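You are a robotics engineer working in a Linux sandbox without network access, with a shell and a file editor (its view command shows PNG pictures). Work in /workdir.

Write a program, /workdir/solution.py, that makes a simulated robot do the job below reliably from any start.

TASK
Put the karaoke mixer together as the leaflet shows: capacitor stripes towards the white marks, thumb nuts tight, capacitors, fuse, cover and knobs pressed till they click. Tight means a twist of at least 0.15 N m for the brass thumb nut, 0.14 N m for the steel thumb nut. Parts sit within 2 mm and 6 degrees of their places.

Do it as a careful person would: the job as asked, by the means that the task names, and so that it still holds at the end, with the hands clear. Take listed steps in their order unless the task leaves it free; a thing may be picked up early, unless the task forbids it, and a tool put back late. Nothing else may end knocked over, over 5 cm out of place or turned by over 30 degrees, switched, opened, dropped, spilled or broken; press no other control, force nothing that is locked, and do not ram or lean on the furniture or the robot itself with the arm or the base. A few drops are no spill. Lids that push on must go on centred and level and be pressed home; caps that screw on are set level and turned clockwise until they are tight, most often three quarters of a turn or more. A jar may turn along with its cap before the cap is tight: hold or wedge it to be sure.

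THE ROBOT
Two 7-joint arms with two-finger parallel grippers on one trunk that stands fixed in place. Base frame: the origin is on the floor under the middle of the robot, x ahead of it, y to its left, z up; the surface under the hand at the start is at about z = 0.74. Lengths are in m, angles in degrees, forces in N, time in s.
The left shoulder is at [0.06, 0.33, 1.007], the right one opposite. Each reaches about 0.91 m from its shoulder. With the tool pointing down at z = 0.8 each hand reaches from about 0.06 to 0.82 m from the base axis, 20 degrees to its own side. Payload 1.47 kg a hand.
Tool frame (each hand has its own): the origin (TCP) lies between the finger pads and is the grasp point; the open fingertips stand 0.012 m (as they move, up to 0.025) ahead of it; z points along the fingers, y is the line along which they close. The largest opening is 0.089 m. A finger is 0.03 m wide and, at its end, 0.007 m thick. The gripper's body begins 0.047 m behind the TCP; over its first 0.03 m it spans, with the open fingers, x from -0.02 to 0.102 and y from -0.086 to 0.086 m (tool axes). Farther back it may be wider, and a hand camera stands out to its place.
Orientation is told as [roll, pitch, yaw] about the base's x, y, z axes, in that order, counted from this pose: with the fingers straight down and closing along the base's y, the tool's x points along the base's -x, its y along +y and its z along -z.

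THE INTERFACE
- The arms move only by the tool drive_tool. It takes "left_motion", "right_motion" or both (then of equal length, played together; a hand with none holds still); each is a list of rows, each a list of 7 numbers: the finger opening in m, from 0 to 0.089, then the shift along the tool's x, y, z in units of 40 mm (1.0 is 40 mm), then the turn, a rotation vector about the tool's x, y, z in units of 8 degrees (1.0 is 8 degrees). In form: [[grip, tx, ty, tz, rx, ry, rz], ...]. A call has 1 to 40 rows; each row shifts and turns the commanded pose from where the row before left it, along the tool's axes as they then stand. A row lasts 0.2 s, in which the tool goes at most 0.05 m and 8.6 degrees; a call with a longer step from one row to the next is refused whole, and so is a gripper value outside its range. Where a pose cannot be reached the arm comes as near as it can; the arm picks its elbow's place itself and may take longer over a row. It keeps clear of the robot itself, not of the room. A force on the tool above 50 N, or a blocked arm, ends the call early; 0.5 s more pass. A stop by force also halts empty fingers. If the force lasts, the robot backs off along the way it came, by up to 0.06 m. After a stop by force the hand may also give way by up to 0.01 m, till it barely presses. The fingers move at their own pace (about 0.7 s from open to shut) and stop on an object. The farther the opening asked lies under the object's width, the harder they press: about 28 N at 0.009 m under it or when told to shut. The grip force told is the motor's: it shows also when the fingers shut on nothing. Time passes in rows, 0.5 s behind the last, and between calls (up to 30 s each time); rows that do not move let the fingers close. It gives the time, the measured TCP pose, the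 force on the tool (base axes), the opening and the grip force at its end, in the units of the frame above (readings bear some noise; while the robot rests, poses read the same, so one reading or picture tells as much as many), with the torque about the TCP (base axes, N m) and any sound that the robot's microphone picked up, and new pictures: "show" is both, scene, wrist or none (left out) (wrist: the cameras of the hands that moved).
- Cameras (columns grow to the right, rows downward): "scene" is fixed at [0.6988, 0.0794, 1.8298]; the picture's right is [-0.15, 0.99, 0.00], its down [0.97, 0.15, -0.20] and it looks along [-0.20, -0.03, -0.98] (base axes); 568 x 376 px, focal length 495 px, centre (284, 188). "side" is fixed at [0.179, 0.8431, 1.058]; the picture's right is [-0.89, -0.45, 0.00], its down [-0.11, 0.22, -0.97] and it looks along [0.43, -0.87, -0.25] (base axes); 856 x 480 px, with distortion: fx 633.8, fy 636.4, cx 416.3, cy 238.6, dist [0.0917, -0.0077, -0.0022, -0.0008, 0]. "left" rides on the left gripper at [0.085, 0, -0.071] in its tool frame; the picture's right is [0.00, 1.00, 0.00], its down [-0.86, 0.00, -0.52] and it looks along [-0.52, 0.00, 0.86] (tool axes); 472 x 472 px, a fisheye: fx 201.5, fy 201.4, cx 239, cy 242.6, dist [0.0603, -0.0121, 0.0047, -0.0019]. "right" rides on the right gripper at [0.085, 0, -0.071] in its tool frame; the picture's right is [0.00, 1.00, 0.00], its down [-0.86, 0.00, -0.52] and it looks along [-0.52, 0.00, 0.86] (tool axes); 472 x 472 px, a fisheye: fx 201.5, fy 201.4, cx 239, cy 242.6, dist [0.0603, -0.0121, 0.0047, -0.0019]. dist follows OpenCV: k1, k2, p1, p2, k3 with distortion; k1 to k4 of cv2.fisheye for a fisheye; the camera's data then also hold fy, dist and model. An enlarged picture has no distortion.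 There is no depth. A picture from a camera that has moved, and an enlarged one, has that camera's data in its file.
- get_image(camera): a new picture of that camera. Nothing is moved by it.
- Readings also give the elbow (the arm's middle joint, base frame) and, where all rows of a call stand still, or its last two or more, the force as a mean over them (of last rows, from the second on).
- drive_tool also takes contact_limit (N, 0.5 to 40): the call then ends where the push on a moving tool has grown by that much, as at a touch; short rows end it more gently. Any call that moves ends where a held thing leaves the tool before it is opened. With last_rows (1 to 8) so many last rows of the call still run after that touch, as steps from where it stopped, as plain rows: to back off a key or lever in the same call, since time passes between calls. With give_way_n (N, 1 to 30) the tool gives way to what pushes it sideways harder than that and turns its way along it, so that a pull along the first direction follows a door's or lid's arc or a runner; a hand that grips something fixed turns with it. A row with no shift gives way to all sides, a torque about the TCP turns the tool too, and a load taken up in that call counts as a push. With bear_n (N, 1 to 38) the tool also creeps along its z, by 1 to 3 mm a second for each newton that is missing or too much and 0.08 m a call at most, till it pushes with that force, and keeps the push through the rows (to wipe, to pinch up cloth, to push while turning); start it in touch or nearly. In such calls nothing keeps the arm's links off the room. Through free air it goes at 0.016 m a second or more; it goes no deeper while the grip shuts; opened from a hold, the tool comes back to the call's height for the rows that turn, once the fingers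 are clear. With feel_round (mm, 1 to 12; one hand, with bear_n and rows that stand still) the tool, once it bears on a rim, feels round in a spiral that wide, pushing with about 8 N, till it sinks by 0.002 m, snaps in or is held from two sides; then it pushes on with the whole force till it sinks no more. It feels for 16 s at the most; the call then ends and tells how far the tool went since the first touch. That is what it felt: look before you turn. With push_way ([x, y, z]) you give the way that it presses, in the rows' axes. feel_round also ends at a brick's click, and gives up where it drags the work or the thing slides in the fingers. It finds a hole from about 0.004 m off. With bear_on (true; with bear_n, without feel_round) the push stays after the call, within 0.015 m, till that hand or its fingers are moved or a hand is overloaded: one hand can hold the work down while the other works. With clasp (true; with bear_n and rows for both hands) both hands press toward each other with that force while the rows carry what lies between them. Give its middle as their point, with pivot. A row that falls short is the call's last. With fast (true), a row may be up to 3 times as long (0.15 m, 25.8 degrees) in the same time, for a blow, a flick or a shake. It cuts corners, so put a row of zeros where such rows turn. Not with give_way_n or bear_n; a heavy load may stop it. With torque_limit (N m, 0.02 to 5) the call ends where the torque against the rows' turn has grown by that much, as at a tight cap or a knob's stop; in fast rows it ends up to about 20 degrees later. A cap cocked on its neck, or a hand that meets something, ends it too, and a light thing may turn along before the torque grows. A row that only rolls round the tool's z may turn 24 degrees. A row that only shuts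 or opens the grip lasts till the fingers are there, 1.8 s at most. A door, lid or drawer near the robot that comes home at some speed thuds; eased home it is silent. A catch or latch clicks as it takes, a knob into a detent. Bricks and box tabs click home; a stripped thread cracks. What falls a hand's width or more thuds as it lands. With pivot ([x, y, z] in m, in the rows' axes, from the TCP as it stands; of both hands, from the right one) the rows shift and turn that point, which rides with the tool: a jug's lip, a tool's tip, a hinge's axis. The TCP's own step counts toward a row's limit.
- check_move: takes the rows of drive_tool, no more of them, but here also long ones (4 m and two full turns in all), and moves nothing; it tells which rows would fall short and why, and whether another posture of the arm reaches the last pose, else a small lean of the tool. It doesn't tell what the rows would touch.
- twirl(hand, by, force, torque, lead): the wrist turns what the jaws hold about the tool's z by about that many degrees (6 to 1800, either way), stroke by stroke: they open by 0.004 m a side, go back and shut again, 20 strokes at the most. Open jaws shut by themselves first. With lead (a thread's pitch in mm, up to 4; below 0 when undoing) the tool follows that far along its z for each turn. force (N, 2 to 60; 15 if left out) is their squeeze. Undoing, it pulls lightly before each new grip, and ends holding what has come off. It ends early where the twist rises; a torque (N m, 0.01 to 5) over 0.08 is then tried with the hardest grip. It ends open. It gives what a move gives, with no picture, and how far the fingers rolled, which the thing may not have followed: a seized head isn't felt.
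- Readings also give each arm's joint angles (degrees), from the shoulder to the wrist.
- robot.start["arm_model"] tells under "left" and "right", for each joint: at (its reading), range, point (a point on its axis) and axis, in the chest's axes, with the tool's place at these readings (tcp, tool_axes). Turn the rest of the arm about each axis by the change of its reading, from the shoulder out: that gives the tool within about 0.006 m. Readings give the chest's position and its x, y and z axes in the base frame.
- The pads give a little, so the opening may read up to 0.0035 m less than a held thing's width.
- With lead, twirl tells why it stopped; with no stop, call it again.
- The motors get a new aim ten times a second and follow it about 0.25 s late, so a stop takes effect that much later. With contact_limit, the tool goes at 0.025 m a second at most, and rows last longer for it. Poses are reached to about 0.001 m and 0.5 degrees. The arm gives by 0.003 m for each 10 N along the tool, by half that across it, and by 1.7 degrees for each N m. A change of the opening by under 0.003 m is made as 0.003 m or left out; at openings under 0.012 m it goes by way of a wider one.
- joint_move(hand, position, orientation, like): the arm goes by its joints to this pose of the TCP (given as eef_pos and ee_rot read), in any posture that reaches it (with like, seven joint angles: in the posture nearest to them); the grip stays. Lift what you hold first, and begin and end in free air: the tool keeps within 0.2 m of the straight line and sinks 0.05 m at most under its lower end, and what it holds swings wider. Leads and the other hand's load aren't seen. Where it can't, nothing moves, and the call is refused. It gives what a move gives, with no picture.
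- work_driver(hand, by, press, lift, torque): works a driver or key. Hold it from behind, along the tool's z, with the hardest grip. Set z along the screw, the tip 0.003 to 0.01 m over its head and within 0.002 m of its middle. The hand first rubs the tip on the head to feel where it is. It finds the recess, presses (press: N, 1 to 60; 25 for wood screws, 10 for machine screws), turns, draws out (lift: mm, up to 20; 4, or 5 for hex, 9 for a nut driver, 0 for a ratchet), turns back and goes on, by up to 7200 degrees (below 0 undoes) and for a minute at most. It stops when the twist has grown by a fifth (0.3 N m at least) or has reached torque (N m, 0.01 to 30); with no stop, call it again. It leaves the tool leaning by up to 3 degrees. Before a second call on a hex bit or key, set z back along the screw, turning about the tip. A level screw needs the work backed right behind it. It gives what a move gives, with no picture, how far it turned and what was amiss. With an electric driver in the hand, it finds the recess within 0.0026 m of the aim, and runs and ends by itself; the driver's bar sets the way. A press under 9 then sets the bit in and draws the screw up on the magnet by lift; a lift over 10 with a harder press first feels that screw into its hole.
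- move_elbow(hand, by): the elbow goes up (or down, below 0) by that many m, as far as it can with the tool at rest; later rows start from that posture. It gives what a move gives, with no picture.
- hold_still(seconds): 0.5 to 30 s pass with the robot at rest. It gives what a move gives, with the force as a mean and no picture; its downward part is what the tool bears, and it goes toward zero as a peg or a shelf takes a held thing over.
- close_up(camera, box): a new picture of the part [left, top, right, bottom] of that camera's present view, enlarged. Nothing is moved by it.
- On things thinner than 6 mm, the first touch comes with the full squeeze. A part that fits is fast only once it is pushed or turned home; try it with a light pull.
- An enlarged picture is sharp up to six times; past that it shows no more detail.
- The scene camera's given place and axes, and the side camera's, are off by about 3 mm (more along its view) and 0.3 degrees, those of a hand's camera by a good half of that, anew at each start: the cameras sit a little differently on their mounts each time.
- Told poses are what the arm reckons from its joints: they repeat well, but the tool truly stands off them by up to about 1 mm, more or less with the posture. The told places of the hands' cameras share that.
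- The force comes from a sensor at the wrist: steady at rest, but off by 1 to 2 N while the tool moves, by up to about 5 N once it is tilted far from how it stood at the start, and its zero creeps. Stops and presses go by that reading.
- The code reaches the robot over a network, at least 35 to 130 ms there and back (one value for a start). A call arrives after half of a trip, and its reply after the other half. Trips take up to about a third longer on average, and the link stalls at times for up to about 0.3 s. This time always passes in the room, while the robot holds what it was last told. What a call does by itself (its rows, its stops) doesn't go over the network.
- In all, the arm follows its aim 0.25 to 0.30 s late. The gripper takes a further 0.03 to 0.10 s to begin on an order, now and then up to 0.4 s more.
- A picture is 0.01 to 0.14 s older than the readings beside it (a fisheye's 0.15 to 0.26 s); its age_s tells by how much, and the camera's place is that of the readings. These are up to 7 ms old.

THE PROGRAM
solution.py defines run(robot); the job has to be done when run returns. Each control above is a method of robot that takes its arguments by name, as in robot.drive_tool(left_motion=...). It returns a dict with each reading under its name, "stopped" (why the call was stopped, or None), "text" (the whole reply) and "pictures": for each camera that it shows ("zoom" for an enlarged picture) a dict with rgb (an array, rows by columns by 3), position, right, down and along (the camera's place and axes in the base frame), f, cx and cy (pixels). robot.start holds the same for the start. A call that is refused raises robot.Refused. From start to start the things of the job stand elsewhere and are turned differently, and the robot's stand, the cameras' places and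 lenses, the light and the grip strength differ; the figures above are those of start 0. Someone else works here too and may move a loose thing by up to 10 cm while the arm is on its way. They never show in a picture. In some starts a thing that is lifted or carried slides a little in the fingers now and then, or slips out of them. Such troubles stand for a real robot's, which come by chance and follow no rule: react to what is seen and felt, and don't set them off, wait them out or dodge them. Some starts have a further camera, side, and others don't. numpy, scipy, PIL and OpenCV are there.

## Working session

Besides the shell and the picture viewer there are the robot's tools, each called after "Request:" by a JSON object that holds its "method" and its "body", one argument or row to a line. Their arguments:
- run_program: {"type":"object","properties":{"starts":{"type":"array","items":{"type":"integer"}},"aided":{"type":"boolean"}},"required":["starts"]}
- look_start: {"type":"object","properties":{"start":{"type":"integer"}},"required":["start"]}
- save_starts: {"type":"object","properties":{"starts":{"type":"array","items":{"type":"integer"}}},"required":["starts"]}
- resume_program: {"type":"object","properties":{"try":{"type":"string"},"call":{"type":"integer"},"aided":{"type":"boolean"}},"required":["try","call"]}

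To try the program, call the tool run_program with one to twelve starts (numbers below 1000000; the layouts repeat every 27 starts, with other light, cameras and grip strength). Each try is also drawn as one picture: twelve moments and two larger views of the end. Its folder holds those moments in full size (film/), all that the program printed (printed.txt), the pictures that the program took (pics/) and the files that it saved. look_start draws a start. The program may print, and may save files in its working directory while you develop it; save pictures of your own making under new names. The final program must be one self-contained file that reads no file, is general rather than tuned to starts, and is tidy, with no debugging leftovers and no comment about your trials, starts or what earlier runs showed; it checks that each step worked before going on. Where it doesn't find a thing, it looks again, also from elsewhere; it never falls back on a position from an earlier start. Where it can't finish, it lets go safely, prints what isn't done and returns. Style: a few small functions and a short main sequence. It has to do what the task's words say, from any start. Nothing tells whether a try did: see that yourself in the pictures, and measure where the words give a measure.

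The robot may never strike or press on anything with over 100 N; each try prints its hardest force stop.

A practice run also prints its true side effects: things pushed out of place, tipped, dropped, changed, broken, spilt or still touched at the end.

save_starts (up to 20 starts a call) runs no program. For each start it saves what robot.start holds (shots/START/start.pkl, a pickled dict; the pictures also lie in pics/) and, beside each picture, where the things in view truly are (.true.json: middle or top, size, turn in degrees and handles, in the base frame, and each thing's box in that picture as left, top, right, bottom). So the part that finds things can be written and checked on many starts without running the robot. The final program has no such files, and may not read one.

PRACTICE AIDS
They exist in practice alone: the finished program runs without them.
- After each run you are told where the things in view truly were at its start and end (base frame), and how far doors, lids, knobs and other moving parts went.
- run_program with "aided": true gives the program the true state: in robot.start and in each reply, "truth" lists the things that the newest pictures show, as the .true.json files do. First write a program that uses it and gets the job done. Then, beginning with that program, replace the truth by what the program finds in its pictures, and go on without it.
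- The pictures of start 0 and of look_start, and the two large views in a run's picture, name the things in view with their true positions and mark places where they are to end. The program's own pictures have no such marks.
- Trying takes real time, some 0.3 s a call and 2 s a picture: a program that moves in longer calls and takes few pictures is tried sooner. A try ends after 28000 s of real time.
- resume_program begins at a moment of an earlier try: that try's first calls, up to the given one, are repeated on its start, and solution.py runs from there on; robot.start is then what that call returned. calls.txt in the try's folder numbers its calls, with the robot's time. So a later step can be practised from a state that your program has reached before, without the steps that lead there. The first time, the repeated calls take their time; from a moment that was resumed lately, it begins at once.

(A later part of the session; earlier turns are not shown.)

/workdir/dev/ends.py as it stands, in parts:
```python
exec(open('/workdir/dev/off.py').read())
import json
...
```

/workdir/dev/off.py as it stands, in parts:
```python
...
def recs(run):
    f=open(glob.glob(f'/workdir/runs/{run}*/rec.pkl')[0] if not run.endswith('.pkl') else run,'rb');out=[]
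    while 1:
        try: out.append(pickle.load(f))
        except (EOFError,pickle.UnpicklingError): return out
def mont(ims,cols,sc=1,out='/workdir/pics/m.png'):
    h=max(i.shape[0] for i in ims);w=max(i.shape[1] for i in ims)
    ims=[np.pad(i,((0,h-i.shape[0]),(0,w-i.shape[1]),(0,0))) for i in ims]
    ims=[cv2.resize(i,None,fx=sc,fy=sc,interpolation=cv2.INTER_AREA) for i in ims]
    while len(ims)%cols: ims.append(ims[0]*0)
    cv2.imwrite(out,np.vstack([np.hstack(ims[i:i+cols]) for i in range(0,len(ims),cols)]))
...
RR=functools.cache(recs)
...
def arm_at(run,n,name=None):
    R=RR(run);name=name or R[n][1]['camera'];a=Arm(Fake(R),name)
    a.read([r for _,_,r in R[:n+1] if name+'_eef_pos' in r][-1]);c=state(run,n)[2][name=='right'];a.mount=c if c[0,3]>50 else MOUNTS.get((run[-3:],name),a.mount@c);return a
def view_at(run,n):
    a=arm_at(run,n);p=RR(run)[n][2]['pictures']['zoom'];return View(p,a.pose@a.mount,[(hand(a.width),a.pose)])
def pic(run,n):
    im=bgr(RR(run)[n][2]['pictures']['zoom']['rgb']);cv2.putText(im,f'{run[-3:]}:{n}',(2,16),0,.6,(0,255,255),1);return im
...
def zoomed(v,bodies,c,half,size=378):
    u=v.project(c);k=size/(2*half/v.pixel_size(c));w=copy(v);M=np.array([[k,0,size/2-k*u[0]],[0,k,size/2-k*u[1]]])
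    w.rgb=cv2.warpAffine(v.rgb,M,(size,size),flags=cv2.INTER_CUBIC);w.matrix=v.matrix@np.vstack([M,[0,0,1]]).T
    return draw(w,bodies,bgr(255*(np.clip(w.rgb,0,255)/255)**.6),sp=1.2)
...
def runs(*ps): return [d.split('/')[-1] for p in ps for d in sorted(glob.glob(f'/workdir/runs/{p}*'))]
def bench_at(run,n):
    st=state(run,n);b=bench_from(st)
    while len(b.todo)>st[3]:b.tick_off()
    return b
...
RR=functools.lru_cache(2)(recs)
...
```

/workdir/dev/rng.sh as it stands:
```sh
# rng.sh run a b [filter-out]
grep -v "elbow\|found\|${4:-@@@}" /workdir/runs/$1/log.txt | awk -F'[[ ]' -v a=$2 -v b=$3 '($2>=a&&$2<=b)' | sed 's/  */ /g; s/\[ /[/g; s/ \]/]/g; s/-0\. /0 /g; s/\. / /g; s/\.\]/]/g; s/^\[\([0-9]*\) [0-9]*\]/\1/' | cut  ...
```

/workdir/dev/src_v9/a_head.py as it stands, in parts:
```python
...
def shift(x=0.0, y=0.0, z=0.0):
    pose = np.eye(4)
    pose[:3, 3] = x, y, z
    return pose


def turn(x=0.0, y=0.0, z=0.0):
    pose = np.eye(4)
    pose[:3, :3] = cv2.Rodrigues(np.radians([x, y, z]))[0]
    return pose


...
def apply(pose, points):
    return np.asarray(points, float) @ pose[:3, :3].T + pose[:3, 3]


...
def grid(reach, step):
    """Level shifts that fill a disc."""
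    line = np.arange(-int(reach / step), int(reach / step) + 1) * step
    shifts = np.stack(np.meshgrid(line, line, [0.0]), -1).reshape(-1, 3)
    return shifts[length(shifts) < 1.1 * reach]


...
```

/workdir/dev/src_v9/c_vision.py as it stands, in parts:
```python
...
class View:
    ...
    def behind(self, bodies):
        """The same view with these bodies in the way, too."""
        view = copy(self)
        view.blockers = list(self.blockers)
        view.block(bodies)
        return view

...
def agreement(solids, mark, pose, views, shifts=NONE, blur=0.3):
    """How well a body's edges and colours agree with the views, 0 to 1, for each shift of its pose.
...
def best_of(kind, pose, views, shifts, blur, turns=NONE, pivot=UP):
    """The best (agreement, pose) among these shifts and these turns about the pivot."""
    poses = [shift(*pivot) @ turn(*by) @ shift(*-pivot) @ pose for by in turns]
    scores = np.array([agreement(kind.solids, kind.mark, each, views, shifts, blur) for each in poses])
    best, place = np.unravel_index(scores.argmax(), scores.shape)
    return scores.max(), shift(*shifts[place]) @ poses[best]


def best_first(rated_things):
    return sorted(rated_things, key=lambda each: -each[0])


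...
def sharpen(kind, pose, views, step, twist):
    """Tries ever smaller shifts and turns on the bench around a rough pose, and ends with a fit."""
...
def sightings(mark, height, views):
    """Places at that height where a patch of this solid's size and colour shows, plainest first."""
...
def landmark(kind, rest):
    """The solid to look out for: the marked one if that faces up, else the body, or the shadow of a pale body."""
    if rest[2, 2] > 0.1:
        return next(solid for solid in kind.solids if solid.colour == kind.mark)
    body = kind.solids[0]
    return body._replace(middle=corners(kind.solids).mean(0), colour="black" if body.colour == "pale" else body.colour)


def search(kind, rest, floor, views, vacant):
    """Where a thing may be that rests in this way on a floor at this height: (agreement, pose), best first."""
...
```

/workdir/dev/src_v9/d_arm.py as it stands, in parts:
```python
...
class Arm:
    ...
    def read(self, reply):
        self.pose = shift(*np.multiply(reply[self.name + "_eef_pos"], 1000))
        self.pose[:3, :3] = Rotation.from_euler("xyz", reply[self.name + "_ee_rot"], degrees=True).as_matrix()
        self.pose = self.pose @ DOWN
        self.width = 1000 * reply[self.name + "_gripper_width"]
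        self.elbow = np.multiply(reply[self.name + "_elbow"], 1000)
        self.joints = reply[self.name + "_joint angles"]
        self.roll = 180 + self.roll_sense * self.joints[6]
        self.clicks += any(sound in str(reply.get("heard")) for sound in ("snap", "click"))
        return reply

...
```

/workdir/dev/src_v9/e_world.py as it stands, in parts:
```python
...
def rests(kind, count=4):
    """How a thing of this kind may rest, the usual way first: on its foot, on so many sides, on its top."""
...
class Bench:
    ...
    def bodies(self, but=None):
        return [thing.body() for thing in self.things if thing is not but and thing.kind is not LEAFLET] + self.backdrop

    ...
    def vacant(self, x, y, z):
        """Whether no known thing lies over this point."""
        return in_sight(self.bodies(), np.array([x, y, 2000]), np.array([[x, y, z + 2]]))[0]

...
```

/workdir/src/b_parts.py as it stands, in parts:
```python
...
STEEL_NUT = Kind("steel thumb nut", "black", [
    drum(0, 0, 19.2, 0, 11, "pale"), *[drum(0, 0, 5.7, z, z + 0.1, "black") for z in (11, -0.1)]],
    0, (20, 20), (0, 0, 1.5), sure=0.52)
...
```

```bash
cd /workdir && cat > /tmp/a.py <<'E'
exec(open('dev/off.py').read())
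import collections
for run in runs('029','035','036','037'):
    try: R=recs(run)
    except Exception as e: continue
    out=[]
    for a,s in(('left',1),('right',-1)):
        J=np.array([r[a+'_joint angles'] for _,_,r in R if a+'_joint angles' in r]);P=np.array([r[a+'_eef_pos'] for _,_,r in R if a+'_joint angles' in r])
        fl=abs(J[:,0])>100
        out.append(f"{a[0]} q0={J[0,:3].round().astype(int)} flip={fl.mean():.2f} lim={(abs(J[:,0])>173).mean():.2f} cross={(s*P[:,1]).min():.2f}")
    c=collections.Counter(re.sub(r'row \d+: ','',m)[:22] for _,_,r in R for m in re.findall(r'out of reach[^(]*\((row \d+: [^;]*)',r.get('text','')))
    print(run[-3:],*out,dict(c))
E
python3 /tmp/a.py
```

```text
216 l q0=[ 37 -24 -17] flip=0.00 lim=0.00 cross=-0.16 r q0=[ 84 -26 -50] flip=0.00 lim=0.00 cross=-0.20 {}
217 l q0=[ 36  -9 -17] flip=0.00 lim=0.00 cross=-0.08 r q0=[ 82 -29 -49] flip=0.02 lim=0.00 cross=-0.19 {}
218 l q0=[17 -3  3] flip=0.00 lim=0.00 cross=-0.04 r q0=[ 79 -33 -48] flip=0.00 lim=0.00 cross=-0.14 {}
219 l q0=[ 40 -10 -12] flip=0.00 lim=0.00 cross=-0.11 r q0=[ 85 -28 -75] flip=0.02 lim=0.00 cross=-0.10 {}
220 l q0=[ 40 -14 -14] flip=0.00 lim=0.00 cross=-0.12 r q0=[ 96 -37 -64] flip=0.00 lim=0.00 cross=-0.14 {}
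221 l q0=[ 52 -26 -27] flip=0.00 lim=0.00 cross=-0.11 r q0=[ 56 -10 -26] flip=0.00 lim=0.00 cross=-0.08 {}
222 l q0=[ 39 -16 -15] flip=0.00 lim=0.00 cross=-0.11 r q0=[ 80 -32 -46] flip=0.00 lim=0.00 cross=-0.14 {}
223 l q0=[ 33 -10   6] flip=0.00 lim=0.00 cross=-0.16 r q0=[-94 -27  79] flip=0.00 lim=0.00 cross=-0.19 {}
224 l q0=[ 38 -23 -16] flip=0.00 lim=0.00 cross=-0.06 r q0=[ 83 -17 -51] flip=0.00 lim=0.00 cross=-0.10 {}
225 l q0=[ 94 -26 -71] flip=0.00 lim=0.00 cross=-0.18 r q0=[-41 -15  -3] flip=0.00 lim=0.00 cross=-0.07 {}
226 l q0=[ 44 -18  -8] flip=0.09 lim=0.00 cross=-0.29 r q0=[ 80 -33 -47] flip=0.00 lim=0.00 cross=-0.16 {}
227 l q0=[ 40 -10 -13] flip=0.00 lim=0.00 cross=-0.09 r q0=[ 67 -40 -53] flip=0.00 lim=0.00 cross=-0.11 {}
240 l q0=[32 -7 -3] flip=0.00 lim=0.00 cross=-0.10 r q0=[ 83 -23 -51] flip=0.00 lim=0.00 cross=-0.10 {}
241 l q0=[ 39 -16 -15] flip=0.00 lim=0.00 cross=-0.16 r q0=[ 83 -17 -50] flip=0.00 lim=0.00 cross=-0.06 {}
242 l q0=[ 40 -11 -13] flip=0.00 lim=0.00 cross=-0.09 r q0=[ 80 -31 -46] flip=0.00 lim=0.00 cross=-0.09 {}
243 l q0=[ 37 -23 -15] flip=0.00 lim=0.00 cross=-0.16 r q0=[ 83 -22 -51] flip=0.00 lim=0.00 cross=-0.20 {}
244 l q0=[ 41  -8 -12] flip=0.00 lim=0.00 cross=-0.14 r q0=[ 95 -38 -68] flip=0.00 lim=0.00 cross=-0.03 {}
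245 l q0=[-27   8 -15] flip=0.00 lim=0.00 cross=-0.05 r q0=[ 80 -32 -46] flip=0.00 lim=0.00 cross=-0.14 {}
246 l q0=[32 -6 -3] flip=0.00 lim=0.00 cross=-0.11 r q0=[ 76 -40 -42] flip=0.00 lim=0.00 cross=-0.07 {}
247 l q0=[26 -6  3] flip=0.00 lim=0.00 cross=-0.14 r q0=[ 82 -31 -48] flip=0.00 lim=0.00 cross=-0.07 {}
248 l q0=[ 37 -23 -16] flip=0.00 lim=0.00 cross=-0.11 r q0=[-58  37  92] flip=0.74 lim=0.00 cross=-0.09 {}
249 l q0=[ 72 -17 -41] flip=0.00 lim=0.00 cross=-0.11 r q0=[-56 -15   8] flip=0.00 lim=0.00 cross=-0.14 {}
250 l q0=[ 40  -8 -12] flip=0.00 lim=0.00 cross=-0.13 r q0=[ 90 -44 -54] flip=0.00 lim=0.00 cross=-0.19 {}
264 l q0=[-4 18 36] flip=0.00 lim=0.00 cross=-0.06 r q0=[ 75 -42 -41] flip=0.00 lim=0.00 cross=-0.17 {}
251 l q0=[ 88 -30 -64] flip=0.00 lim=0.00 cross=-0.01 r q0=[ 83 -23 -50] flip=0.00 lim=0.00 cross=-0.14 {}
252 l q0=[ 39 -16 -15] flip=0.00 lim=0.00 cross=-0.10 r q0=[ 85 -24 -50] flip=0.00 lim=0.00 cross=-0.09 {}
253 l q0=[27 -5  3] flip=0.00 lim=0.00 cross=-0.14 r q0=[ 74 -44 -40] flip=0.00 lim=0.00 cross=-0.16 {}
254 l q0=[ 44 -12 -16] flip=0.00 lim=0.00 cross=-0.19 r q0=[ 76 -39 -43] flip=0.00 lim=0.00 cross=-0.09 {}
255 l q0=[ 61 -23 -22] flip=0.00 lim=0.00 cross=-0.11 r q0=[ 86 -47 -51] flip=0.00 lim=0.00 cross=-0.15 {}
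256 l q0=[ 39 -19 -16] flip=0.00 lim=0.00 cross=-0.21 r q0=[ 82 -27 -51] flip=0.00 lim=0.00 cross=-0.03 {}
257 l q0=[27 -6  2] flip=0.00 lim=0.00 cross=-0.20 r q0=[ 74 -44 -40] flip=0.00 lim=0.00 cross=-0.20 {}
258 l q0=[ 40 -13 -14] flip=0.00 lim=0.00 cross=-0.12 r q0=[-30  26  50] flip=0.00 lim=0.00 cross=-0.09 {}
259 l q0=[ 72 -29 -43] flip=0.00 lim=0.00 cross=-0.13 r q0=[ 96 -37 -63] flip=0.00 lim=0.00 cross=-0.17 {}
260 l q0=[ 39 -18 -15] flip=0.00 lim=0.00 cross=-0.17 r q0=[ 91 -44 -54] flip=0.02 lim=0.00 cross=-0.19 {}
261 l q0=[ 40 -15 -14] flip=0.00 lim=0.00 cross=-0.05 r q0=[ 78 -37 -47] flip=0.00 lim=0.00 cross=-0.18 {}
265 l q0=[ 79 -30 -58] flip=0.00 lim=0.00 cross=-0.11 r q0=[ 83 -21 -51] flip=0.00 lim=0.00 cross=-0.04 {}
262 l q0=[16 -1  4] flip=0.00 lim=0.00 cross=-0.17 r q0=[ 80 -30 -48] flip=0.00 lim=0.00 cross=-0.15 {}
263 l q0=[ 38 -19 -16] flip=0.00 lim=0.00 cross=-0.19 r q0=[ 50 -16 -12] flip=0.60 lim=0.00 cross=-0.21 {}
266 l q0=[32 -6 -3] flip=0.00 lim=0.00 cross=-0.16 r q0=[ 76 -41 -41] flip=0.00 lim=0.00 cross=-0.09 {}
267 l q0=[120 -32 -97] flip=1.00 lim=0.08 cross=-0.06 r q0=[ 78 -35 -45] flip=0.45 lim=0.00 cross=-0.08 {'joint 1 at its end (1 ': 12}
268 l q0=[ 39 -14 -14] flip=0.00 lim=0.00 cross=-0.16 r q0=[ 83 -21 -52] flip=0.00 lim=0.00 cross=-0.10 {}
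269 l q0=[ 39 -18 -15] flip=0.00 lim=0.00 cross=-0.09 r q0=[ 83 -17 -51] flip=0.00 lim=0.00 cross=-0.09 {}
270 l q0=[ 35 -15 -16] flip=0.00 lim=0.00 cross=-0.16 r q0=[ 79 -34 -46] flip=0.00 lim=0.00 cross=-0.20 {}
271 l q0=[ 40 -11 -13] flip=0.00 lim=0.00 cross=-0.09 r q0=[ 78 -36 -46] flip=0.01 lim=0.00 cross=-0.14 {}
272 l q0=[ 39 -16 -15] flip=0.51 lim=0.00 cross=-0.05 r q0=[ 83 -20 -51] flip=0.07 lim=0.01 cross=-0.14 {}
273 l q0=[ 41  -8 -12] flip=0.00 lim=0.00 cross=-0.11 r q0=[ 74 -44 -40] flip=0.00 lim=0.00 cross=-0.07 {}
274 l q0=[ 39 -13 -14] flip=0.00 lim=0.00 cross=-0.11 r q0=[ 76 -39 -43] flip=0.00 lim=0.00 cross=-0.07 {}
278 l q0=[ 67 -16 -41] flip=0.00 lim=0.00 cross=-0.06 r q0=[ 93 -31 -63] flip=0.00 lim=0.00 cross=-0.10 {}
```

```bash
cd /workdir && sh dev/rng.sh 037_start272 450 560; grep found runs/037_start272/log.txt | tail -14 | cut -c1-120
```

```text
450 in hand 0 [1 0 0] [0 0 -0] 0.71 18.4
450 SETBACK it has slid in the fingers
453 lowered [0.9 0.7 11.2]
455 ===== steel thumb nut 
455 plan right 2.3 direct yaw -135 -79 lean [0 0] 29
458 inspect steel thumb nut 0.78 [-0.4 -0.4 0] 0.0
458 plan right 2.3 direct yaw -135 -79 lean [0 -0] 29
460 at pick [0 -0.6 0.2]
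461 gripped 18.4 20
463 at grip 0 [0.1 0 -0] [0 0 0] 0.77 18.4
464 > drive_tool stopped in row 6 (right hand): the held thing left the tool; the commanded pose is now the measured one
464 SETBACK the steel thumb nut left the fingers
475 ===== steel thumb nut 
475 plan left 119.6 (array([555 , 175 , 749.6]), 0) yaw 86 -120 lean [-63.8 4.5] 29
479 inspect steel thumb nut 0.59 [-2.9 -1.5 0] 2.9
479 plan left 126.9 (array([555 , 175 , 749.6]), 0) yaw 89 -90 lean [-56 1.1] 29
481 at pick [17.4 0.3 -11.4]
481 SETBACK the fingers met something on the way down
483 ===== steel thumb nut 
483 plan left 130.2 (array([520 , 35 , 749.6]), 0) yaw -91 90 lean [1 -0] 29
487 inspect steel thumb nut 0.31 [-0.9 1.5 -0] 5.5
498 SETBACK the steel thumb nut is not where it was seen
498 ===== steel thumb nut 
525 plan right 3.3 direct yaw -180 -79 lean [0 -0] 29
528 inspect steel thumb nut 0.36 [-2.8 -0.1 -0] -0.0
538 SETBACK the steel thumb nut is not where it was seen
538 ===== steel thumb nut 
538 plan right 40.9 (array([590 , -210 , 749.6]), 0) yaw -163 120 lean [0 0] 29
542 inspect steel thumb nut 0.14 [-0.8 -2.6 0] -7.8
551 SETBACK the steel thumb nut is not where it was seen
551 ===== steel thumb nut 
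[43 37] found steel thumb nut 0.62 [873.8 248.9 740. ] 0 True
[59 91] found transformer 0.81 [627.  134.9 740. ] 0 True
[150 352] found capacitor 0.54 [ 638.4 -129.8  755. ] -153 [-50.6 -26.2  -0. ]
[301 590] found tone board 0.77 [557.2 237.8 740. ] 84 True
[475 1004] found steel thumb nut 0.53 [672.1  78.3 749.6] -94 [ -4.  -56.9   0. ]
[525 1098] found steel thumb nut 0.45 [ 564.2 -304.7  740. ] 0 True
[538 1116] found steel thumb nut 0.5 [ 712.5 -322.1  755.6] 17 [54.5 16.6  0. ]
[577 1173] found steel thumb nut 0.46 [ 528.6 -106.9  740. ] 0 True
[589 1191] found steel thumb nut 0.44 [602.    0.7 785.6] 88 [ 2.2 57.   0. ]
[602 1221] found steel thumb nut 0.43 [607.2  27.6 785.6] -184 [-56.8   4.2  -0. ]
[618 1270] found steel thumb nut 0.48 [631.8  83.8 755.6] -89 [  1. -57.   0.]
[627 1299] found steel thumb nut 0.52 [640.3  49.  785.6] -4 [56.8 -4.3  0. ]
[639 1332] found steel thumb nut 0.46 [597.4  87.3 755.6] -91 [ -1. -57.  -0.]
[649 1360] found steel thumb nut 0.45 [503.4  53.9 749.6] -54 [ 33.3 -46.2   0. ]
```

```bash
cd /workdir && sh dev/rng.sh 037_start272 560 700 | grep -v "=====" ; cat > /tmp/a.py <<'E'
exec(open('dev/off.py').read())
run='037_start272';R=RR(run)
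ns=[i for i,(n,k,r) in enumerate(R) if n=='close_up' and 464<i<500]
print(ns,[i for i,(n,k,r) in enumerate(R) if n=='close_up' and i>=500])
mont([pic(run,i) for i in ns],4,0.8)
E
python3 /tmp/a.py
```

```text
577 plan right 32.8 direct yaw 180 -79 lean [0 -0] 29
580 inspect steel thumb nut 0.34 [3.1 1.1 0] 0.0
589 SETBACK the steel thumb nut is not where it was seen
589 plan left 7.3 (array([555., 175., 740]), 1) yaw 88 150 lean [-64 2.4] 29
593 inspect steel thumb nut 0.24 [1.6 -6.4 -0] -1.1
602 SETBACK the steel thumb nut is not where it was seen
602 plan right 9.0 (array([590., -210., 740]), 1) yaw 176 -120 lean [-4.7 -63.8] 29
607 inspect steel thumb nut 0.33 [-1.4 4.8 -0] -0.3
618 SETBACK the steel thumb nut is not where it was seen
627 SETBACK no hand can get at it
627 plan left 37.9 (array([625 , 140 , 749.6]), 0) yaw 176 -60 lean [0.6 8] 29
630 inspect steel thumb nut 0.17 [2.6 -7.7 -0] 2.1
639 SETBACK the steel thumb nut is not where it was seen
649 SETBACK no hand can get at it
653 END 6
[469, 472, 475, 479, 487, 491, 494, 498] [501, 502, 505, 506, 510, 511, 516, 517, 520, 521, 524, 525, 528, 532, 535, 538, 542, 545, 548, 551, 555, 556, 559, 560, 563, 564, 568, 569, 572, 573, 576, 577, 580, 583, 586, 589, 593, 596, 599, 602, 607, 612, 615, 618, 621, 624, 627, 630, 633, 636, 639, 643, 646, 649]
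```

View /workdir/pics/m.png

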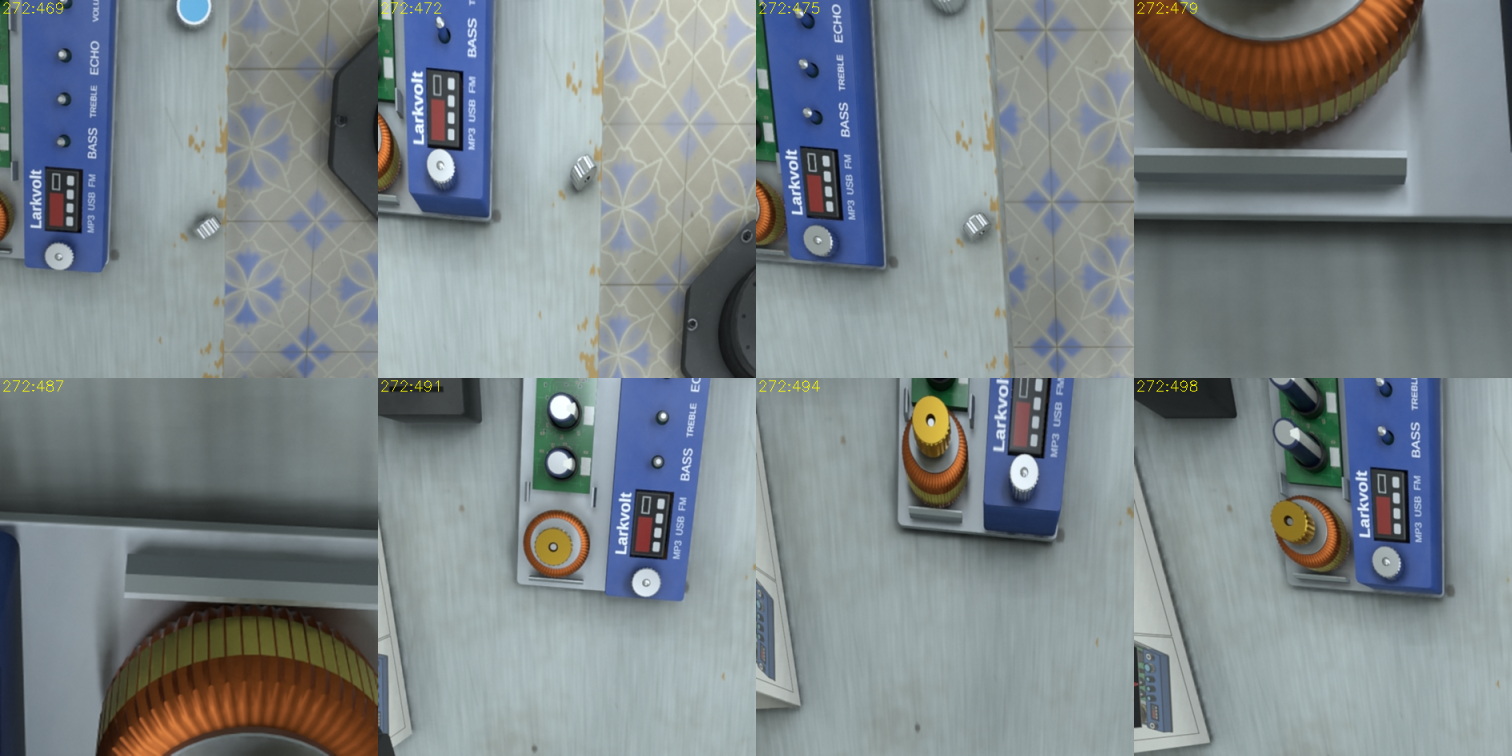

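```bash
cd /workdir && cat src/c_vision.py
```

```text
# ---------------------------------------------------------------- seeing

HUES = {"red": 357, "orange": 22, "tan": 33, "brass": 45, "green": 135, "cyan": 205, "blue": 228}
REACHES = (2, 1.5, 1, 1, 0.7, 0.5)
NONE = np.zeros((1, 3))


def camera_pose(picture):
    pose = shift(*np.multiply(picture["position"], 1000))
    pose[:3, :3] = Rotation.from_matrix(np.c_[picture["right"], picture["down"], picture["along"]]).as_matrix()
    return pose


def sample(image, pixels):
    return cv2.remap(image, pixels, None, cv2.INTER_LINEAR, borderMode=cv2.BORDER_REPLICATE)


class View:
    """An enlarged picture, the camera's pose and the bodies (solids, pose) that may block its sight."""

    def __init__(self, picture, pose, blockers):
        self.rgb = cv2.GaussianBlur(picture["rgb"].astype(np.float32), (0, 0), 0.8)
        self.pose, self.eye, self.focal = pose, pose[:3, 3], picture["f"]
        self.matrix = pose[:3, :3] @ [[self.focal, 0, 0], [0, self.focal, 0], [picture["cx"], picture["cy"], 1]]
        self.blockers, self.maps = [], {}
        self.block(blockers)

    def block(self, bodies):
        for solids, pose in bodies:
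            pixels = self.project(apply(pose, corners(solids)))
            self.blockers.append((pixels.min(0), pixels.max(0), (solids, pose)))

    def behind(self, bodies):
        """The same view with these bodies in the way, too."""
        view = copy(self)
        view.blockers = list(self.blockers)
        view.block(bodies)
        return view

    def project(self, points, shifts=0 * UP):
        points, shifts = np.float32((points - self.eye) @ self.matrix), np.float32(shifts @ self.matrix)
        x, y, depth = (points[..., axis] + shifts[..., axis] for axis in range(3))
        depth = np.maximum(depth, np.float32(1))
        return np.stack([x / depth, y / depth], -1)

    def rays(self, pixels):
        return np.c_[pixels, np.ones(len(pixels))] @ inverse(self.matrix)

    def pixel_size(self, point):
        return max((point - self.eye) @ self.pose[:3, 2], 50) / self.focal

    def frames(self, pixels):
        """Whether the region of these pixels reaches into the picture."""
        pixels = pixels.reshape(-1, 2)
        return (pixels.max(0) > 0).all() and (pixels.min(0) < self.rgb.shape[1::-1]).all()

    def inside(self, pixels):
        (rows, columns, _), x, y = self.rgb.shape, pixels[..., 0], pixels[..., 1]
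        return (x > 3) & (x < columns - 4) & (y > 3) & (y < rows - 4)

    def unblocked(self, points):
        pixels = self.project(points)
        low, high = pixels.min(0, initial=np.inf), pixels.max(0, initial=-np.inf)
        bodies = [body for start, end, body in self.blockers if (start < high).all() and (end > low).all()]
        return in_sight(bodies, self.eye, points)

    def shows(self, points):
        return self.inside(self.project(points)) & self.unblocked(points)

    def likeness(self, colour):
        """How much each pixel has that colour, 0 to 1, with the grey bench taken as white."""
        if colour not in self.maps:
            pixels = self.rgb[::5, ::5].reshape(-1, 3) + 1
            greyness = pixels.min(1) / pixels.max(1)
            greys = pixels[greyness >= min(0.65, np.quantile(greyness, 0.7))]
            white = np.median(greys[greys[:, 1] >= 0.6 * np.quantile(greys[:, 1], 0.9)], 0)
            hue, saturation, value = cv2.split(cv2.cvtColor(self.rgb / white, cv2.COLOR_RGB2HSV))
            vivid, black = np.clip((saturation - 0.12) / 0.25, 0, 1), np.clip((0.8 - value) / 0.4, 0, 1)
            self.maps.update(black=black, pale=(1 - vivid) * np.clip((value - 0.4) / 0.3, 0, 1))
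            for name, middle in HUES.items():
                self.maps[name] = vivid * (value > 0.12) * np.clip((abs(abs(hue - middle) - 180) - 162) / 9, 0, 1)
            self.maps["navy"] = np.maximum(0.8 * black, self.maps["blue"])
        return self.maps[colour]

    def edge_map(self, blur):
        """For each pixel, the doubled angle across the edge there, as a vector that is long for plain edges."""
        if blur not in self.maps and blur > 1:
            self.maps[blur] = np.clip(cv2.GaussianBlur(self.edge_map(1), (0, 0), 0.5 * blur) * blur ** 0.6, -1, 1)
        elif blur not in self.maps:
            right, down = cv2.Sobel(self.rgb, -1, 1, 0) / 8, cv2.Sobel(self.rgb, -1, 0, 1) / 8
            products = right ** 2 - down ** 2, 2 * right * down, right ** 2 + down ** 2
            cos, sin, strength = (sum(cv2.split(each)) for each in products)
            strength = cv2.dilate(strength, np.ones((3, 3)))[..., None]
            self.maps[blur] = cv2.merge([cos, sin]) / (strength + 2 * np.sqrt(strength) + 1)
        return self.maps[blur]

    def darkness(self, rim, shifts, reach):
        """How much darker the picture is just inside these points of a rim than just outside, for each shift."""
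        pixels, grey = self.project(rim, shifts[:, None]), np.sqrt(self.rgb[..., 1])
        spokes = pixels - pixels.mean(1, keepdims=True)
        spokes *= 2 * reach / self.pixel_size(rim[0]) / length(spokes)[..., None]
        return ((sample(grey, pixels + spokes) - sample(grey, pixels - spokes)) * self.inside(pixels)).mean(1)

    def surface(self, solids, pose):
        """Points that a body shows to this view, and some beside it, by the colour to expect."""
        middle, size, angle = cv2.minAreaRect(self.project(apply(pose, corners(solids))))
        box = cv2.boxPoints((middle, tuple(np.add(size, 0.25 * min(size))), angle))
        spread = np.outer(np.arange(150 + 20 * len(solids)), (0.7548777, 0.5698403)) % 1
        rays = self.rays(box[0] + spread @ (box[[1, 3]] - box[0])) * self.pixel_size(pose[:3, 3]) * self.focal
        enter = entries(solids, apply(inverse(pose), self.eye), apply(inverse(pose), self.eye + rays))
        hit = np.isfinite(enter.min(0))
        colours = np.where(hit, np.array([solid.colour or "" for solid in solids])[enter.argmin(0)], "other")
        points = self.eye + rays * np.where(hit, enter.min(0), 1)[:, None]
        return {colour: points[colours == colour] for colour in set(colours) - {""}}

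    def edges(self, solids, pose):
        """The edge points of a body that this view shows, and the edges' directions, in the body's frame."""
        points, ways = outline(solids, apply(inverse(pose), self.eye), np.clip(max(solids[0].half) / 20, 0.6, 2))
        shown = self.shows(apply(pose, points))
        return points[shown], ways[shown]

    def nearest_edges(self, points, ways, reach):
        """For each edge point: the direction across it, how far off the picture's edge is, and how plain."""
        across = np.cross(points - self.eye, ways)
        across /= length(across)[:, None] + 1e-9
        pixel = self.pixel_size(points.mean(0))
        reach = max(reach, 2 * pixel)
        offsets = np.arange(-reach - pixel, reach + 1.1 * pixel, pixel / 2)
        lines = points[:, None] + offsets[:, None] * across[:, None]
        profile = sum(sample(self.rgb, self.project(lines, k * pixel * ways[:, None])) for k in (-1.5, 0, 1.5)) / 3
        slope = length(profile[:, 2:] - profile[:, :-2])
        before, here, after = slope[:, :-2], slope[:, 1:-1], slope[:, 2:]
        peaks = here * ((here > before) & (here >= after))
        best = np.arange(len(points)), (peaks * np.exp(-(offsets[2:-2] / reach) ** 2)).argmax(1)
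        between = np.clip((after - before)[best] / (abs(2 * here - before - after)[best] + 1e-6), -1, 1)
        return across, offsets[2:-2][best[1]] + between * pixel / 4, np.clip((peaks[best] - 2) / 8, 0, 1)

    def pulls(self, pose, edges, reach, frame):
        """Weighted equations (last column: the right side) for a nudge in this frame that brings the edges home."""
        points = apply(pose, edges[0])
        across, gap, plain = self.nearest_edges(points, edges[1] @ pose[:3, :3].T, reach)
        pixel = self.pixel_size(points.mean(0))
        weight = np.sqrt(plain / (1 + (gap / max(0.4 * reach, 0.6 * pixel)) ** 2)) / (0.3 + pixel)
        lever = np.radians(np.cross(points - frame[:3, 3], across))
        return weight[:, None] * np.column_stack([across @ frame[:3, :3], lever @ frame[:3, :3], gap])


def fit(solids, guess, views, slack, frame=None, reaches=REACHES):
    """Draws a body onto the edges in the views, by a nudge in the frame's axes of about the slack at most."""
    frame = shift(*guess[:3, 3]) if frame is None else frame
    outlines = [(view, view.edges(solids, guess)) for view in views]
    pose, moved, stiffness = guess, np.zeros(6), 1 / np.maximum(slack, 0.001)
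    for reach in reaches:
        pulls = [view.pulls(pose, edges, reach, frame) for view, edges in outlines if len(edges[0])]
        equations = np.vstack([*pulls, np.c_[np.diag(stiffness), -moved * stiffness]])
        moved += np.linalg.lstsq(equations[:, :-1], equations[:, -1], rcond=None)[0]
        pose = frame @ nudge(moved) @ inverse(frame) @ guess
    return pose


def agreement(solids, mark, pose, views, shifts=NONE, blur=0.3):
    """How well a body's edges and colours agree with the views, 0 to 1, for each shift of its pose.

    Without a colour to mark it only the edges count, and a fair number of them will do for the whole."""
    sums, counts, wholes = defaultdict(float), defaultdict(float), defaultdict(float)
    for view in views:
        if not view.frames(view.project(apply(pose, corners(solids)), shifts[:, None])):
            continue
        points, ways = outline(solids, apply(inverse(pose), view.eye), max(blur, max(solids[0].half) / 25, 1.2))
        points, ways = apply(pose, points), ways @ pose[:3, :3].T
        along = 2 * np.radians(bearing((view.project(points, ways) - view.project(points)).T))
        edge_map = view.edge_map(2 ** round(np.log2(np.clip(blur / view.pixel_size(pose[:3, 3]), 1, 16))))
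        for name, points in {"edges": points, **(view.surface(solids, pose) if mark else {})}.items():
            pixels = view.project(points, shifts[:, None])
            if name == "edges":
                found = sample(edge_map, pixels)
                found = -found[..., 0] * np.cos(along) - found[..., 1] * np.sin(along)
            elif name == "other":
                found = 1 - sample(view.likeness(mark), pixels)
            else:
                found = sample(view.likeness(name), pixels)
            shown = view.inside(pixels) & view.unblocked(points)
            sums[name] += (found * shown).sum(1)
            counts[name] += shown.sum(1)
            wholes[name] = max(wholes[name], len(points)) if mark else 120
    means = {name: sums[name] / np.maximum(counts[name], 0.6 * wholes[name]) for name in sums}
    edges = means.pop("edges", np.zeros(len(shifts)))
    marked = means.pop(mark, edges)
    return (2 * edges + marked + sum(means.values()) / max(len(means), 1)) / 4 if mark else edges


def best_of(kind, pose, views, shifts, blur, turns=NONE, pivot=UP):
    """The best (agreement, pose) among these shifts and these turns about the pivot."""
    poses = [shift(*pivot) @ turn(*by) @ shift(*-pivot) @ pose for by in turns]
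    scores = np.array([agreement(kind.solids, kind.mark, each, views, shifts, blur) for each in poses])
    best, place = np.unravel_index(scores.argmax(), scores.shape)
    return scores.max(), shift(*shifts[place]) @ poses[best]


def best_first(rated_things):
    return sorted(rated_things, key=lambda each: -each[0])


def symmetry(kind, pose):
    return kind.symmetry if abs(pose[2, 2]) > 0.7 else 1


def on_bright_top(pose, view):
    """The pose of a standing capacitor, shifted so that its top lies on the bright disc in this view."""
    top = CAPACITOR.solids[1]
    for step in (0.7, 0.15):
        shifts, rim = lattice(5, step), apply(pose, rims(top, 0.7)[:, :3])
        pose = shift(*shifts[view.darkness(rim, shifts, 0.1 + step / 2).argmin()]) @ pose
    return fit([top], pose, [view], (2, 2, 2, 0, 0, 0), reaches=REACHES[3:])


def with_stripe(pose, views):
    """The pose of a standing capacitor, turned so that its -y points at the white wedge on its top.

    The light patch on the rim tells roughly where that is; the wedge's sides tell exactly."""
    angles = np.radians(np.arange(360))
    circle = np.c_[np.sin(angles), -np.cos(angles), 0 * angles]
    patch, sides = np.zeros((2, 360))
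    for view in views:
        rings = apply(on_bright_top(pose, view), [radius * circle + 32 * UP for radius in (5, 5.5, 6, 7.8, 8.2, 8.6)])
        light = np.sqrt(sample(view.rgb, view.project(rings)))
        if view.shows(rings[4]).all():
            patch += correlate1d(light[3:].min(2).mean(0), np.repeat([-1, 1, -1], [26, 51, 26]), mode="wrap")
        if view.shows(rings[0]).all():
            sides += length(correlate1d(light, np.arange(-3, 4), axis=1, mode="wrap")).sum(0)
    yaws = patch.argmax() + np.array(sorted(range(-24, 25), key=abs))
    return pose @ turn(z=yaws[(np.roll(sides, 25) * np.roll(sides, -25))[yaws % 360].argmax()])


def rated(kind, pose, views):
    """A fitted pose with its agreement before it. Colours do not make up for edges that are not there."""
    pose = with_stripe(pose, views) if kind is CAPACITOR and pose[2, 2] > 0.7 else pose
    blur = 1.2 if kind.long else 0.3
    overall, edges = (agreement(kind.solids, mark, pose, views, blur=blur)[0] for mark in (kind.mark, None))
    return min(overall, 2 * edges), pose


def sharpen(kind, pose, views, step, twist):
    """Tries ever smaller shifts and turns on the bench around a rough pose, and ends with a fit."""
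    turns = np.outer(range(-2, 3), UP) if symmetry(kind, pose) else NONE
    while step > 1.3:
        step, twist, middle = step / 2.5, twist / 2.5, apply(pose, kind.solids[0].middle)
        pose = best_of(kind, pose, views, grid(5 * step, step), step, twist * turns, middle)[1]
    return rated(kind, fit(kind.solids, pose, views, (3, 3, 0, 0, 0, 5 if turns.any() else 0)), views)


def tumble(kind, pose, views):
    """Like sharpen, for a thing that may lie higher, lower or aslant. It takes views from several sides."""
    size = max(kind.solids[0].half)
    for step in np.geomspace(2 + size / 20, 0.7, 7):
        for axis in pose[:3, :3 if kind.symmetry else 2].T:
            turns, middle = np.outer(range(-2, 3), axis) * step * 80 / (size + 10), apply(pose, kind.solids[0].middle)
            pose = best_of(kind, pose, views, lattice(2, step), step, turns, middle)[1]
    return rated(kind, fit(kind.solids, pose, views, (2, 2, 2, 3, 3, 3)), views)


def slide(kind, guess, views, frame, slack, reaches=REACHES[2:]):
    """The (agreement, pose) of a thing that is most likely near the guess, but may be off along its slackest axis."""
    shifts = np.outer(np.arange(-10, 10, 0.5), frame[:3, np.argmax(slack)])
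    rough = best_of(kind, guess, views, shifts, 0.6)[1]
    close, far = (rated(kind, fit(kind.solids, start, views, slack, frame, reaches), views) for start in (guess, rough))
    return far if far[0] > close[0] + 0.03 else close


def sightings(mark, height, views):
    """Places at that height where a patch of this solid's size and colour shows, plainest first."""
    found = []
    for view in views:
        size = min(mark.half[:2]) * view.focal / (view.eye[2] - height)
        likeness = view.likeness(mark.colour)
        patch = cv2.stackBlur(likeness, (int(2.5 * size) | 1,) * 2) - cv2.blur(likeness, (int(6 * size) | 1,) * 2)
        rows, columns = np.nonzero((patch > 0.08) & (patch == cv2.dilate(patch, np.ones((int(3 * size) | 1,) * 2))))
        rays = view.rays(np.c_[columns, rows])
        places = view.eye + rays * (height - view.eye[2]) / rays[:, 2:]
        shown = view.shows(places) & (length(places - view.eye) < 600)
        found += zip(patch[rows, columns][shown], places[shown])
    places = np.zeros((0, 3))
    for _, place in best_first(found):
        if (length(places - place) > max(mark.half[:2])).all():
            places = np.vstack([places, place])
    return places


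def landmark(kind, rest):
    """The solid to look out for: the marked one if that faces up, else the body, or the shadow of a pale body."""
    if rest[2, 2] > 0.1:
        return next(solid for solid in kind.solids if solid.colour == kind.mark)
    body = kind.solids[0]
    return body._replace(middle=corners(kind.solids).mean(0), colour="black" if body.colour == "pale" else body.colour)


def search(kind, rest, floor, views, vacant):
    """Where a thing may be that rests in this way on a floor at this height: (agreement, pose), best first."""
    mark = landmark(kind, rest)
    middle, step = apply(rest, mark.middle), max(1.5, min(mark.half[:2]) / 4, max(mark.half) / 14)
    shifts = grid(0.8 * max(mark.half) + 2 * step, step)
    yaws = np.arange(0, 360 / symmetry(kind, rest), 12) if symmetry(kind, rest) else [0]
    yaws = np.arange(-24, 25, 4) if kind is LEAFLET else yaws
    places = [place for place in sightings(mark, floor + middle[2], views) if vacant(*place[:2], floor)]
    sketch = replace(kind, solids=kind.solids[:8])
    rough = [best_of(sketch, shift(*place - middle) @ rest, views, shifts, step, np.outer(some, UP), place)
             for place in places[:150 // len(yaws)] for some in np.array_split(yaws, 1 + len(yaws) // 6)]
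    rough = best_first(each for each in rough if vacant(*each[1][:2, 3], floor))
    return best_first(sharpen(kind, pose, views, step, 12) for score, pose in rough[:12] if score > 0.7 * rough[0][0])
```

```bash
cd /workdir && cat > /tmp/a.py <<'E'
exec(open('dev/off.py').read())
run='037_start272';b=bench_at(run,475);b.things=[t for t in b.things if t.kind is not STEEL_NUT]
b0=bench_at(run,50);print('front',np.min(b0.ground,0))
vs=[view_at(run,i).behind(b.bodies()) for i in (469,472,475)]
K=STEEL_NUT
for rest in rests(K,1):
    print('rest',rest[2,:3])
    mk=landmark(K,rest);S=sightings(mk,740+apply(rest,mk.middle)[2],vs);S=[p for p in S if b.vacant(*p[:2],740)]
    print(len(S),[tuple(p[:2].round().astype(int).tolist()) for p in S[:20]])
    for s,p in search(K,rest,740,vs,b.vacant)[:4]: print(round(s,2),p[:3,3])
rest=rests(K,1)[1]
out=[]
for y in range(0,360,12):
    s,p=best_of(K,shift(506,50,740)@turn(z=y)@rest,vs,grid(10,2),2)
    out.append(sharpen(K,p,vs,2,12))
s,p=best_first(out)[0];print(s,p,agreement(K.solids,None,p,vs))
mont([zoomed(v,[(K.solids,p)],p[:3,3],35) for v in vs],3)
E
python3 /tmp/a.py
```

```text
front [ 502.   -429.62]
rest [0. 0. 1.]
64 [(656, 81), (671, 80), (579, 72), (577, 76), (515, 62), (590, 86), (580, 80), (502, 55), (518, -88), (414, 3), (510, 43), (613, 83), (522, -92), (604, 83), (594, 83), (648, 79), (402, 17), (391, 28), (414, 198), (577, 60)]
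0.38 [505.63  48.32 740.  ]
0.38 [509.15  54.   740.  ]
0.38 [505.65  48.42 740.  ]
0.37 [513.77  57.03 740.  ]
rest [-1.  0.  0.]
11 [(598, 83), (632, 81), (511, 60), (408, -60), (410, 137), (412, -5), (414, 185), (580, 75), (672, 78), (519, -89), (510, 44)]
0.53 [594.38  85.18 749.6 ]
0.45 [510.69  46.28 749.6 ]
0.44 [503.89  54.97 749.6 ]
0.44 [631.29  81.81 749.6 ]
0.46277018789122226 [[  0.    -0.8   -0.61 510.44]
 [ -0.    -0.61   0.8   45.89]
 [ -1.     0.    -0.   749.6 ]
 [  0.     0.     0.     1.  ]] [0.23]
```

View /workdir/pics/m.png

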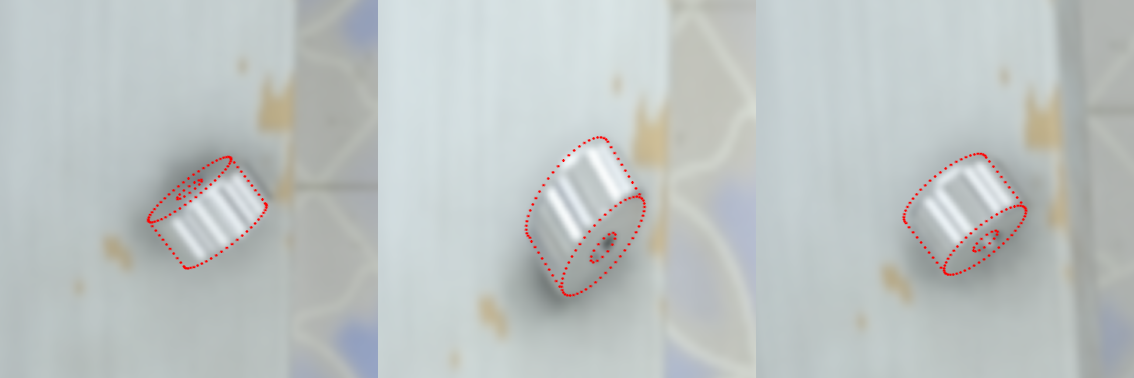

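```bash
cd /workdir && ls -t dev | head -40; cat dev/fall.sh; cat dev/droptest3.py; ls -t /tmp/*.py /tmp/*.pkl | head -30; grep -h "left the fingers" runs/0*/log.txt | sed 's/.*SETBACK//' | sort | uniq -c
```

```text
src_v9
ends.py
margins.py
src_v8
reach.py
fin.py
final_v7.py
src_v7
src_v6
droptest3.py
fall.sh
droptest2.py
droptest.py
src_v5
drops.py
src_v4
resume.py
off.py
rec.py
src_v3
rng.sh
why.py
st
src_v2
slides.py
sum.sh
tp.py
stats.py
final.sh
src_v1
rimfit.py
pics.py
sec.sh
calls.py
mk.py
build.sh
sub.py
src_v0
tf.py
tf.sh
for d in /workdir/runs/$1*; do echo "## ${d##*start}"; awk '/missing/{f=1} f' $d/log.txt | grep "FORCED\|SETBACK\|SKIP\|found\|Error\|END" | grep -v "SETBACK forced" | sed 's/ [0-9]*\] / /; s/^\[//; s/  */ /g; s/SETBACK/S/; s/\([0-9][0-9]\)\.[0-9]*/\1/g' | cut -c1-75 | uniq | head -60; done
import os
_drive=Arm.drive;_S=int(os.getcwd()[-3:]);_rng=np.random.default_rng(_S);_todo={(_S*5+4*i)%17 for i in range(4)};_B=[]
def drive(self,rows,**o):
    k=17-len(_B[0].todo) if _B else -1
    if self.load and not o and len(rows)>11 and k in _todo:
        _todo.remove(k);r=int(_rng.integers(2,min(len(rows)-7,14)))
        M=[[float(v) for v in ((self.opening if i<r else self.width+10)/1000,*row)] for i,row in enumerate(rows[:r+3])]
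        self.read(self.robot.drive_tool(**{self.name+'_motion':M}));log('FORCED',self.load.kind.name,save(_B[0]))
        return _drive(self,[STILL])
    return _drive(self,rows,**o)
Arm.drive=drive
def _run(robot):
    bench=Bench(robot);_B.append(bench);attempt(robot,bench,calibrate);attempt(robot,bench,prepare)
    while bench.todo and _todo|{0} and (_todo or bench.fallen&{s.kind for s in bench.todo}):
        if not attempt(robot,bench,install):
            log('SKIP',bench.todo[0].kind.name);break
    attempt(robot,bench,park);log('END',len(bench.todo))
/tmp/a.py
/tmp/s.py
/tmp/h.py
/tmp/g4.py
/tmp/caps2.pkl
/tmp/g3.py
/tmp/caps.pkl
/tmp/g2.py
/tmp/g.py
/tmp/f.py
/tmp/e.py
/tmp/c.py
/tmp/b.py
/tmp/b237.pkl
/tmp/e14.py
/tmp/e13.py
/tmp/e12.py
/tmp/k10.py
/tmp/D30.pkl
/tmp/k9.py
/tmp/k8.py
/tmp/k7.py
/tmp/e11.py
/tmp/F26.pkl
/tmp/e10.py
/tmp/d2.py
/tmp/k6.py
/tmp/k5.py
/tmp/k4.py
/tmp/e9.py
     12  the black knob left the fingers
     11  the brass thumb nut left the fingers
      9  the capacitor left the fingers
      3  the clamp disc left the fingers
      2  the cover left the fingers
     10  the face plate left the fingers
      4  the fuse left the fingers
      5  the heat sink left the fingers
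     13  the steel thumb nut left the fingers
      8  the tone board left the fingers
      5  the transformer left the fingers
```

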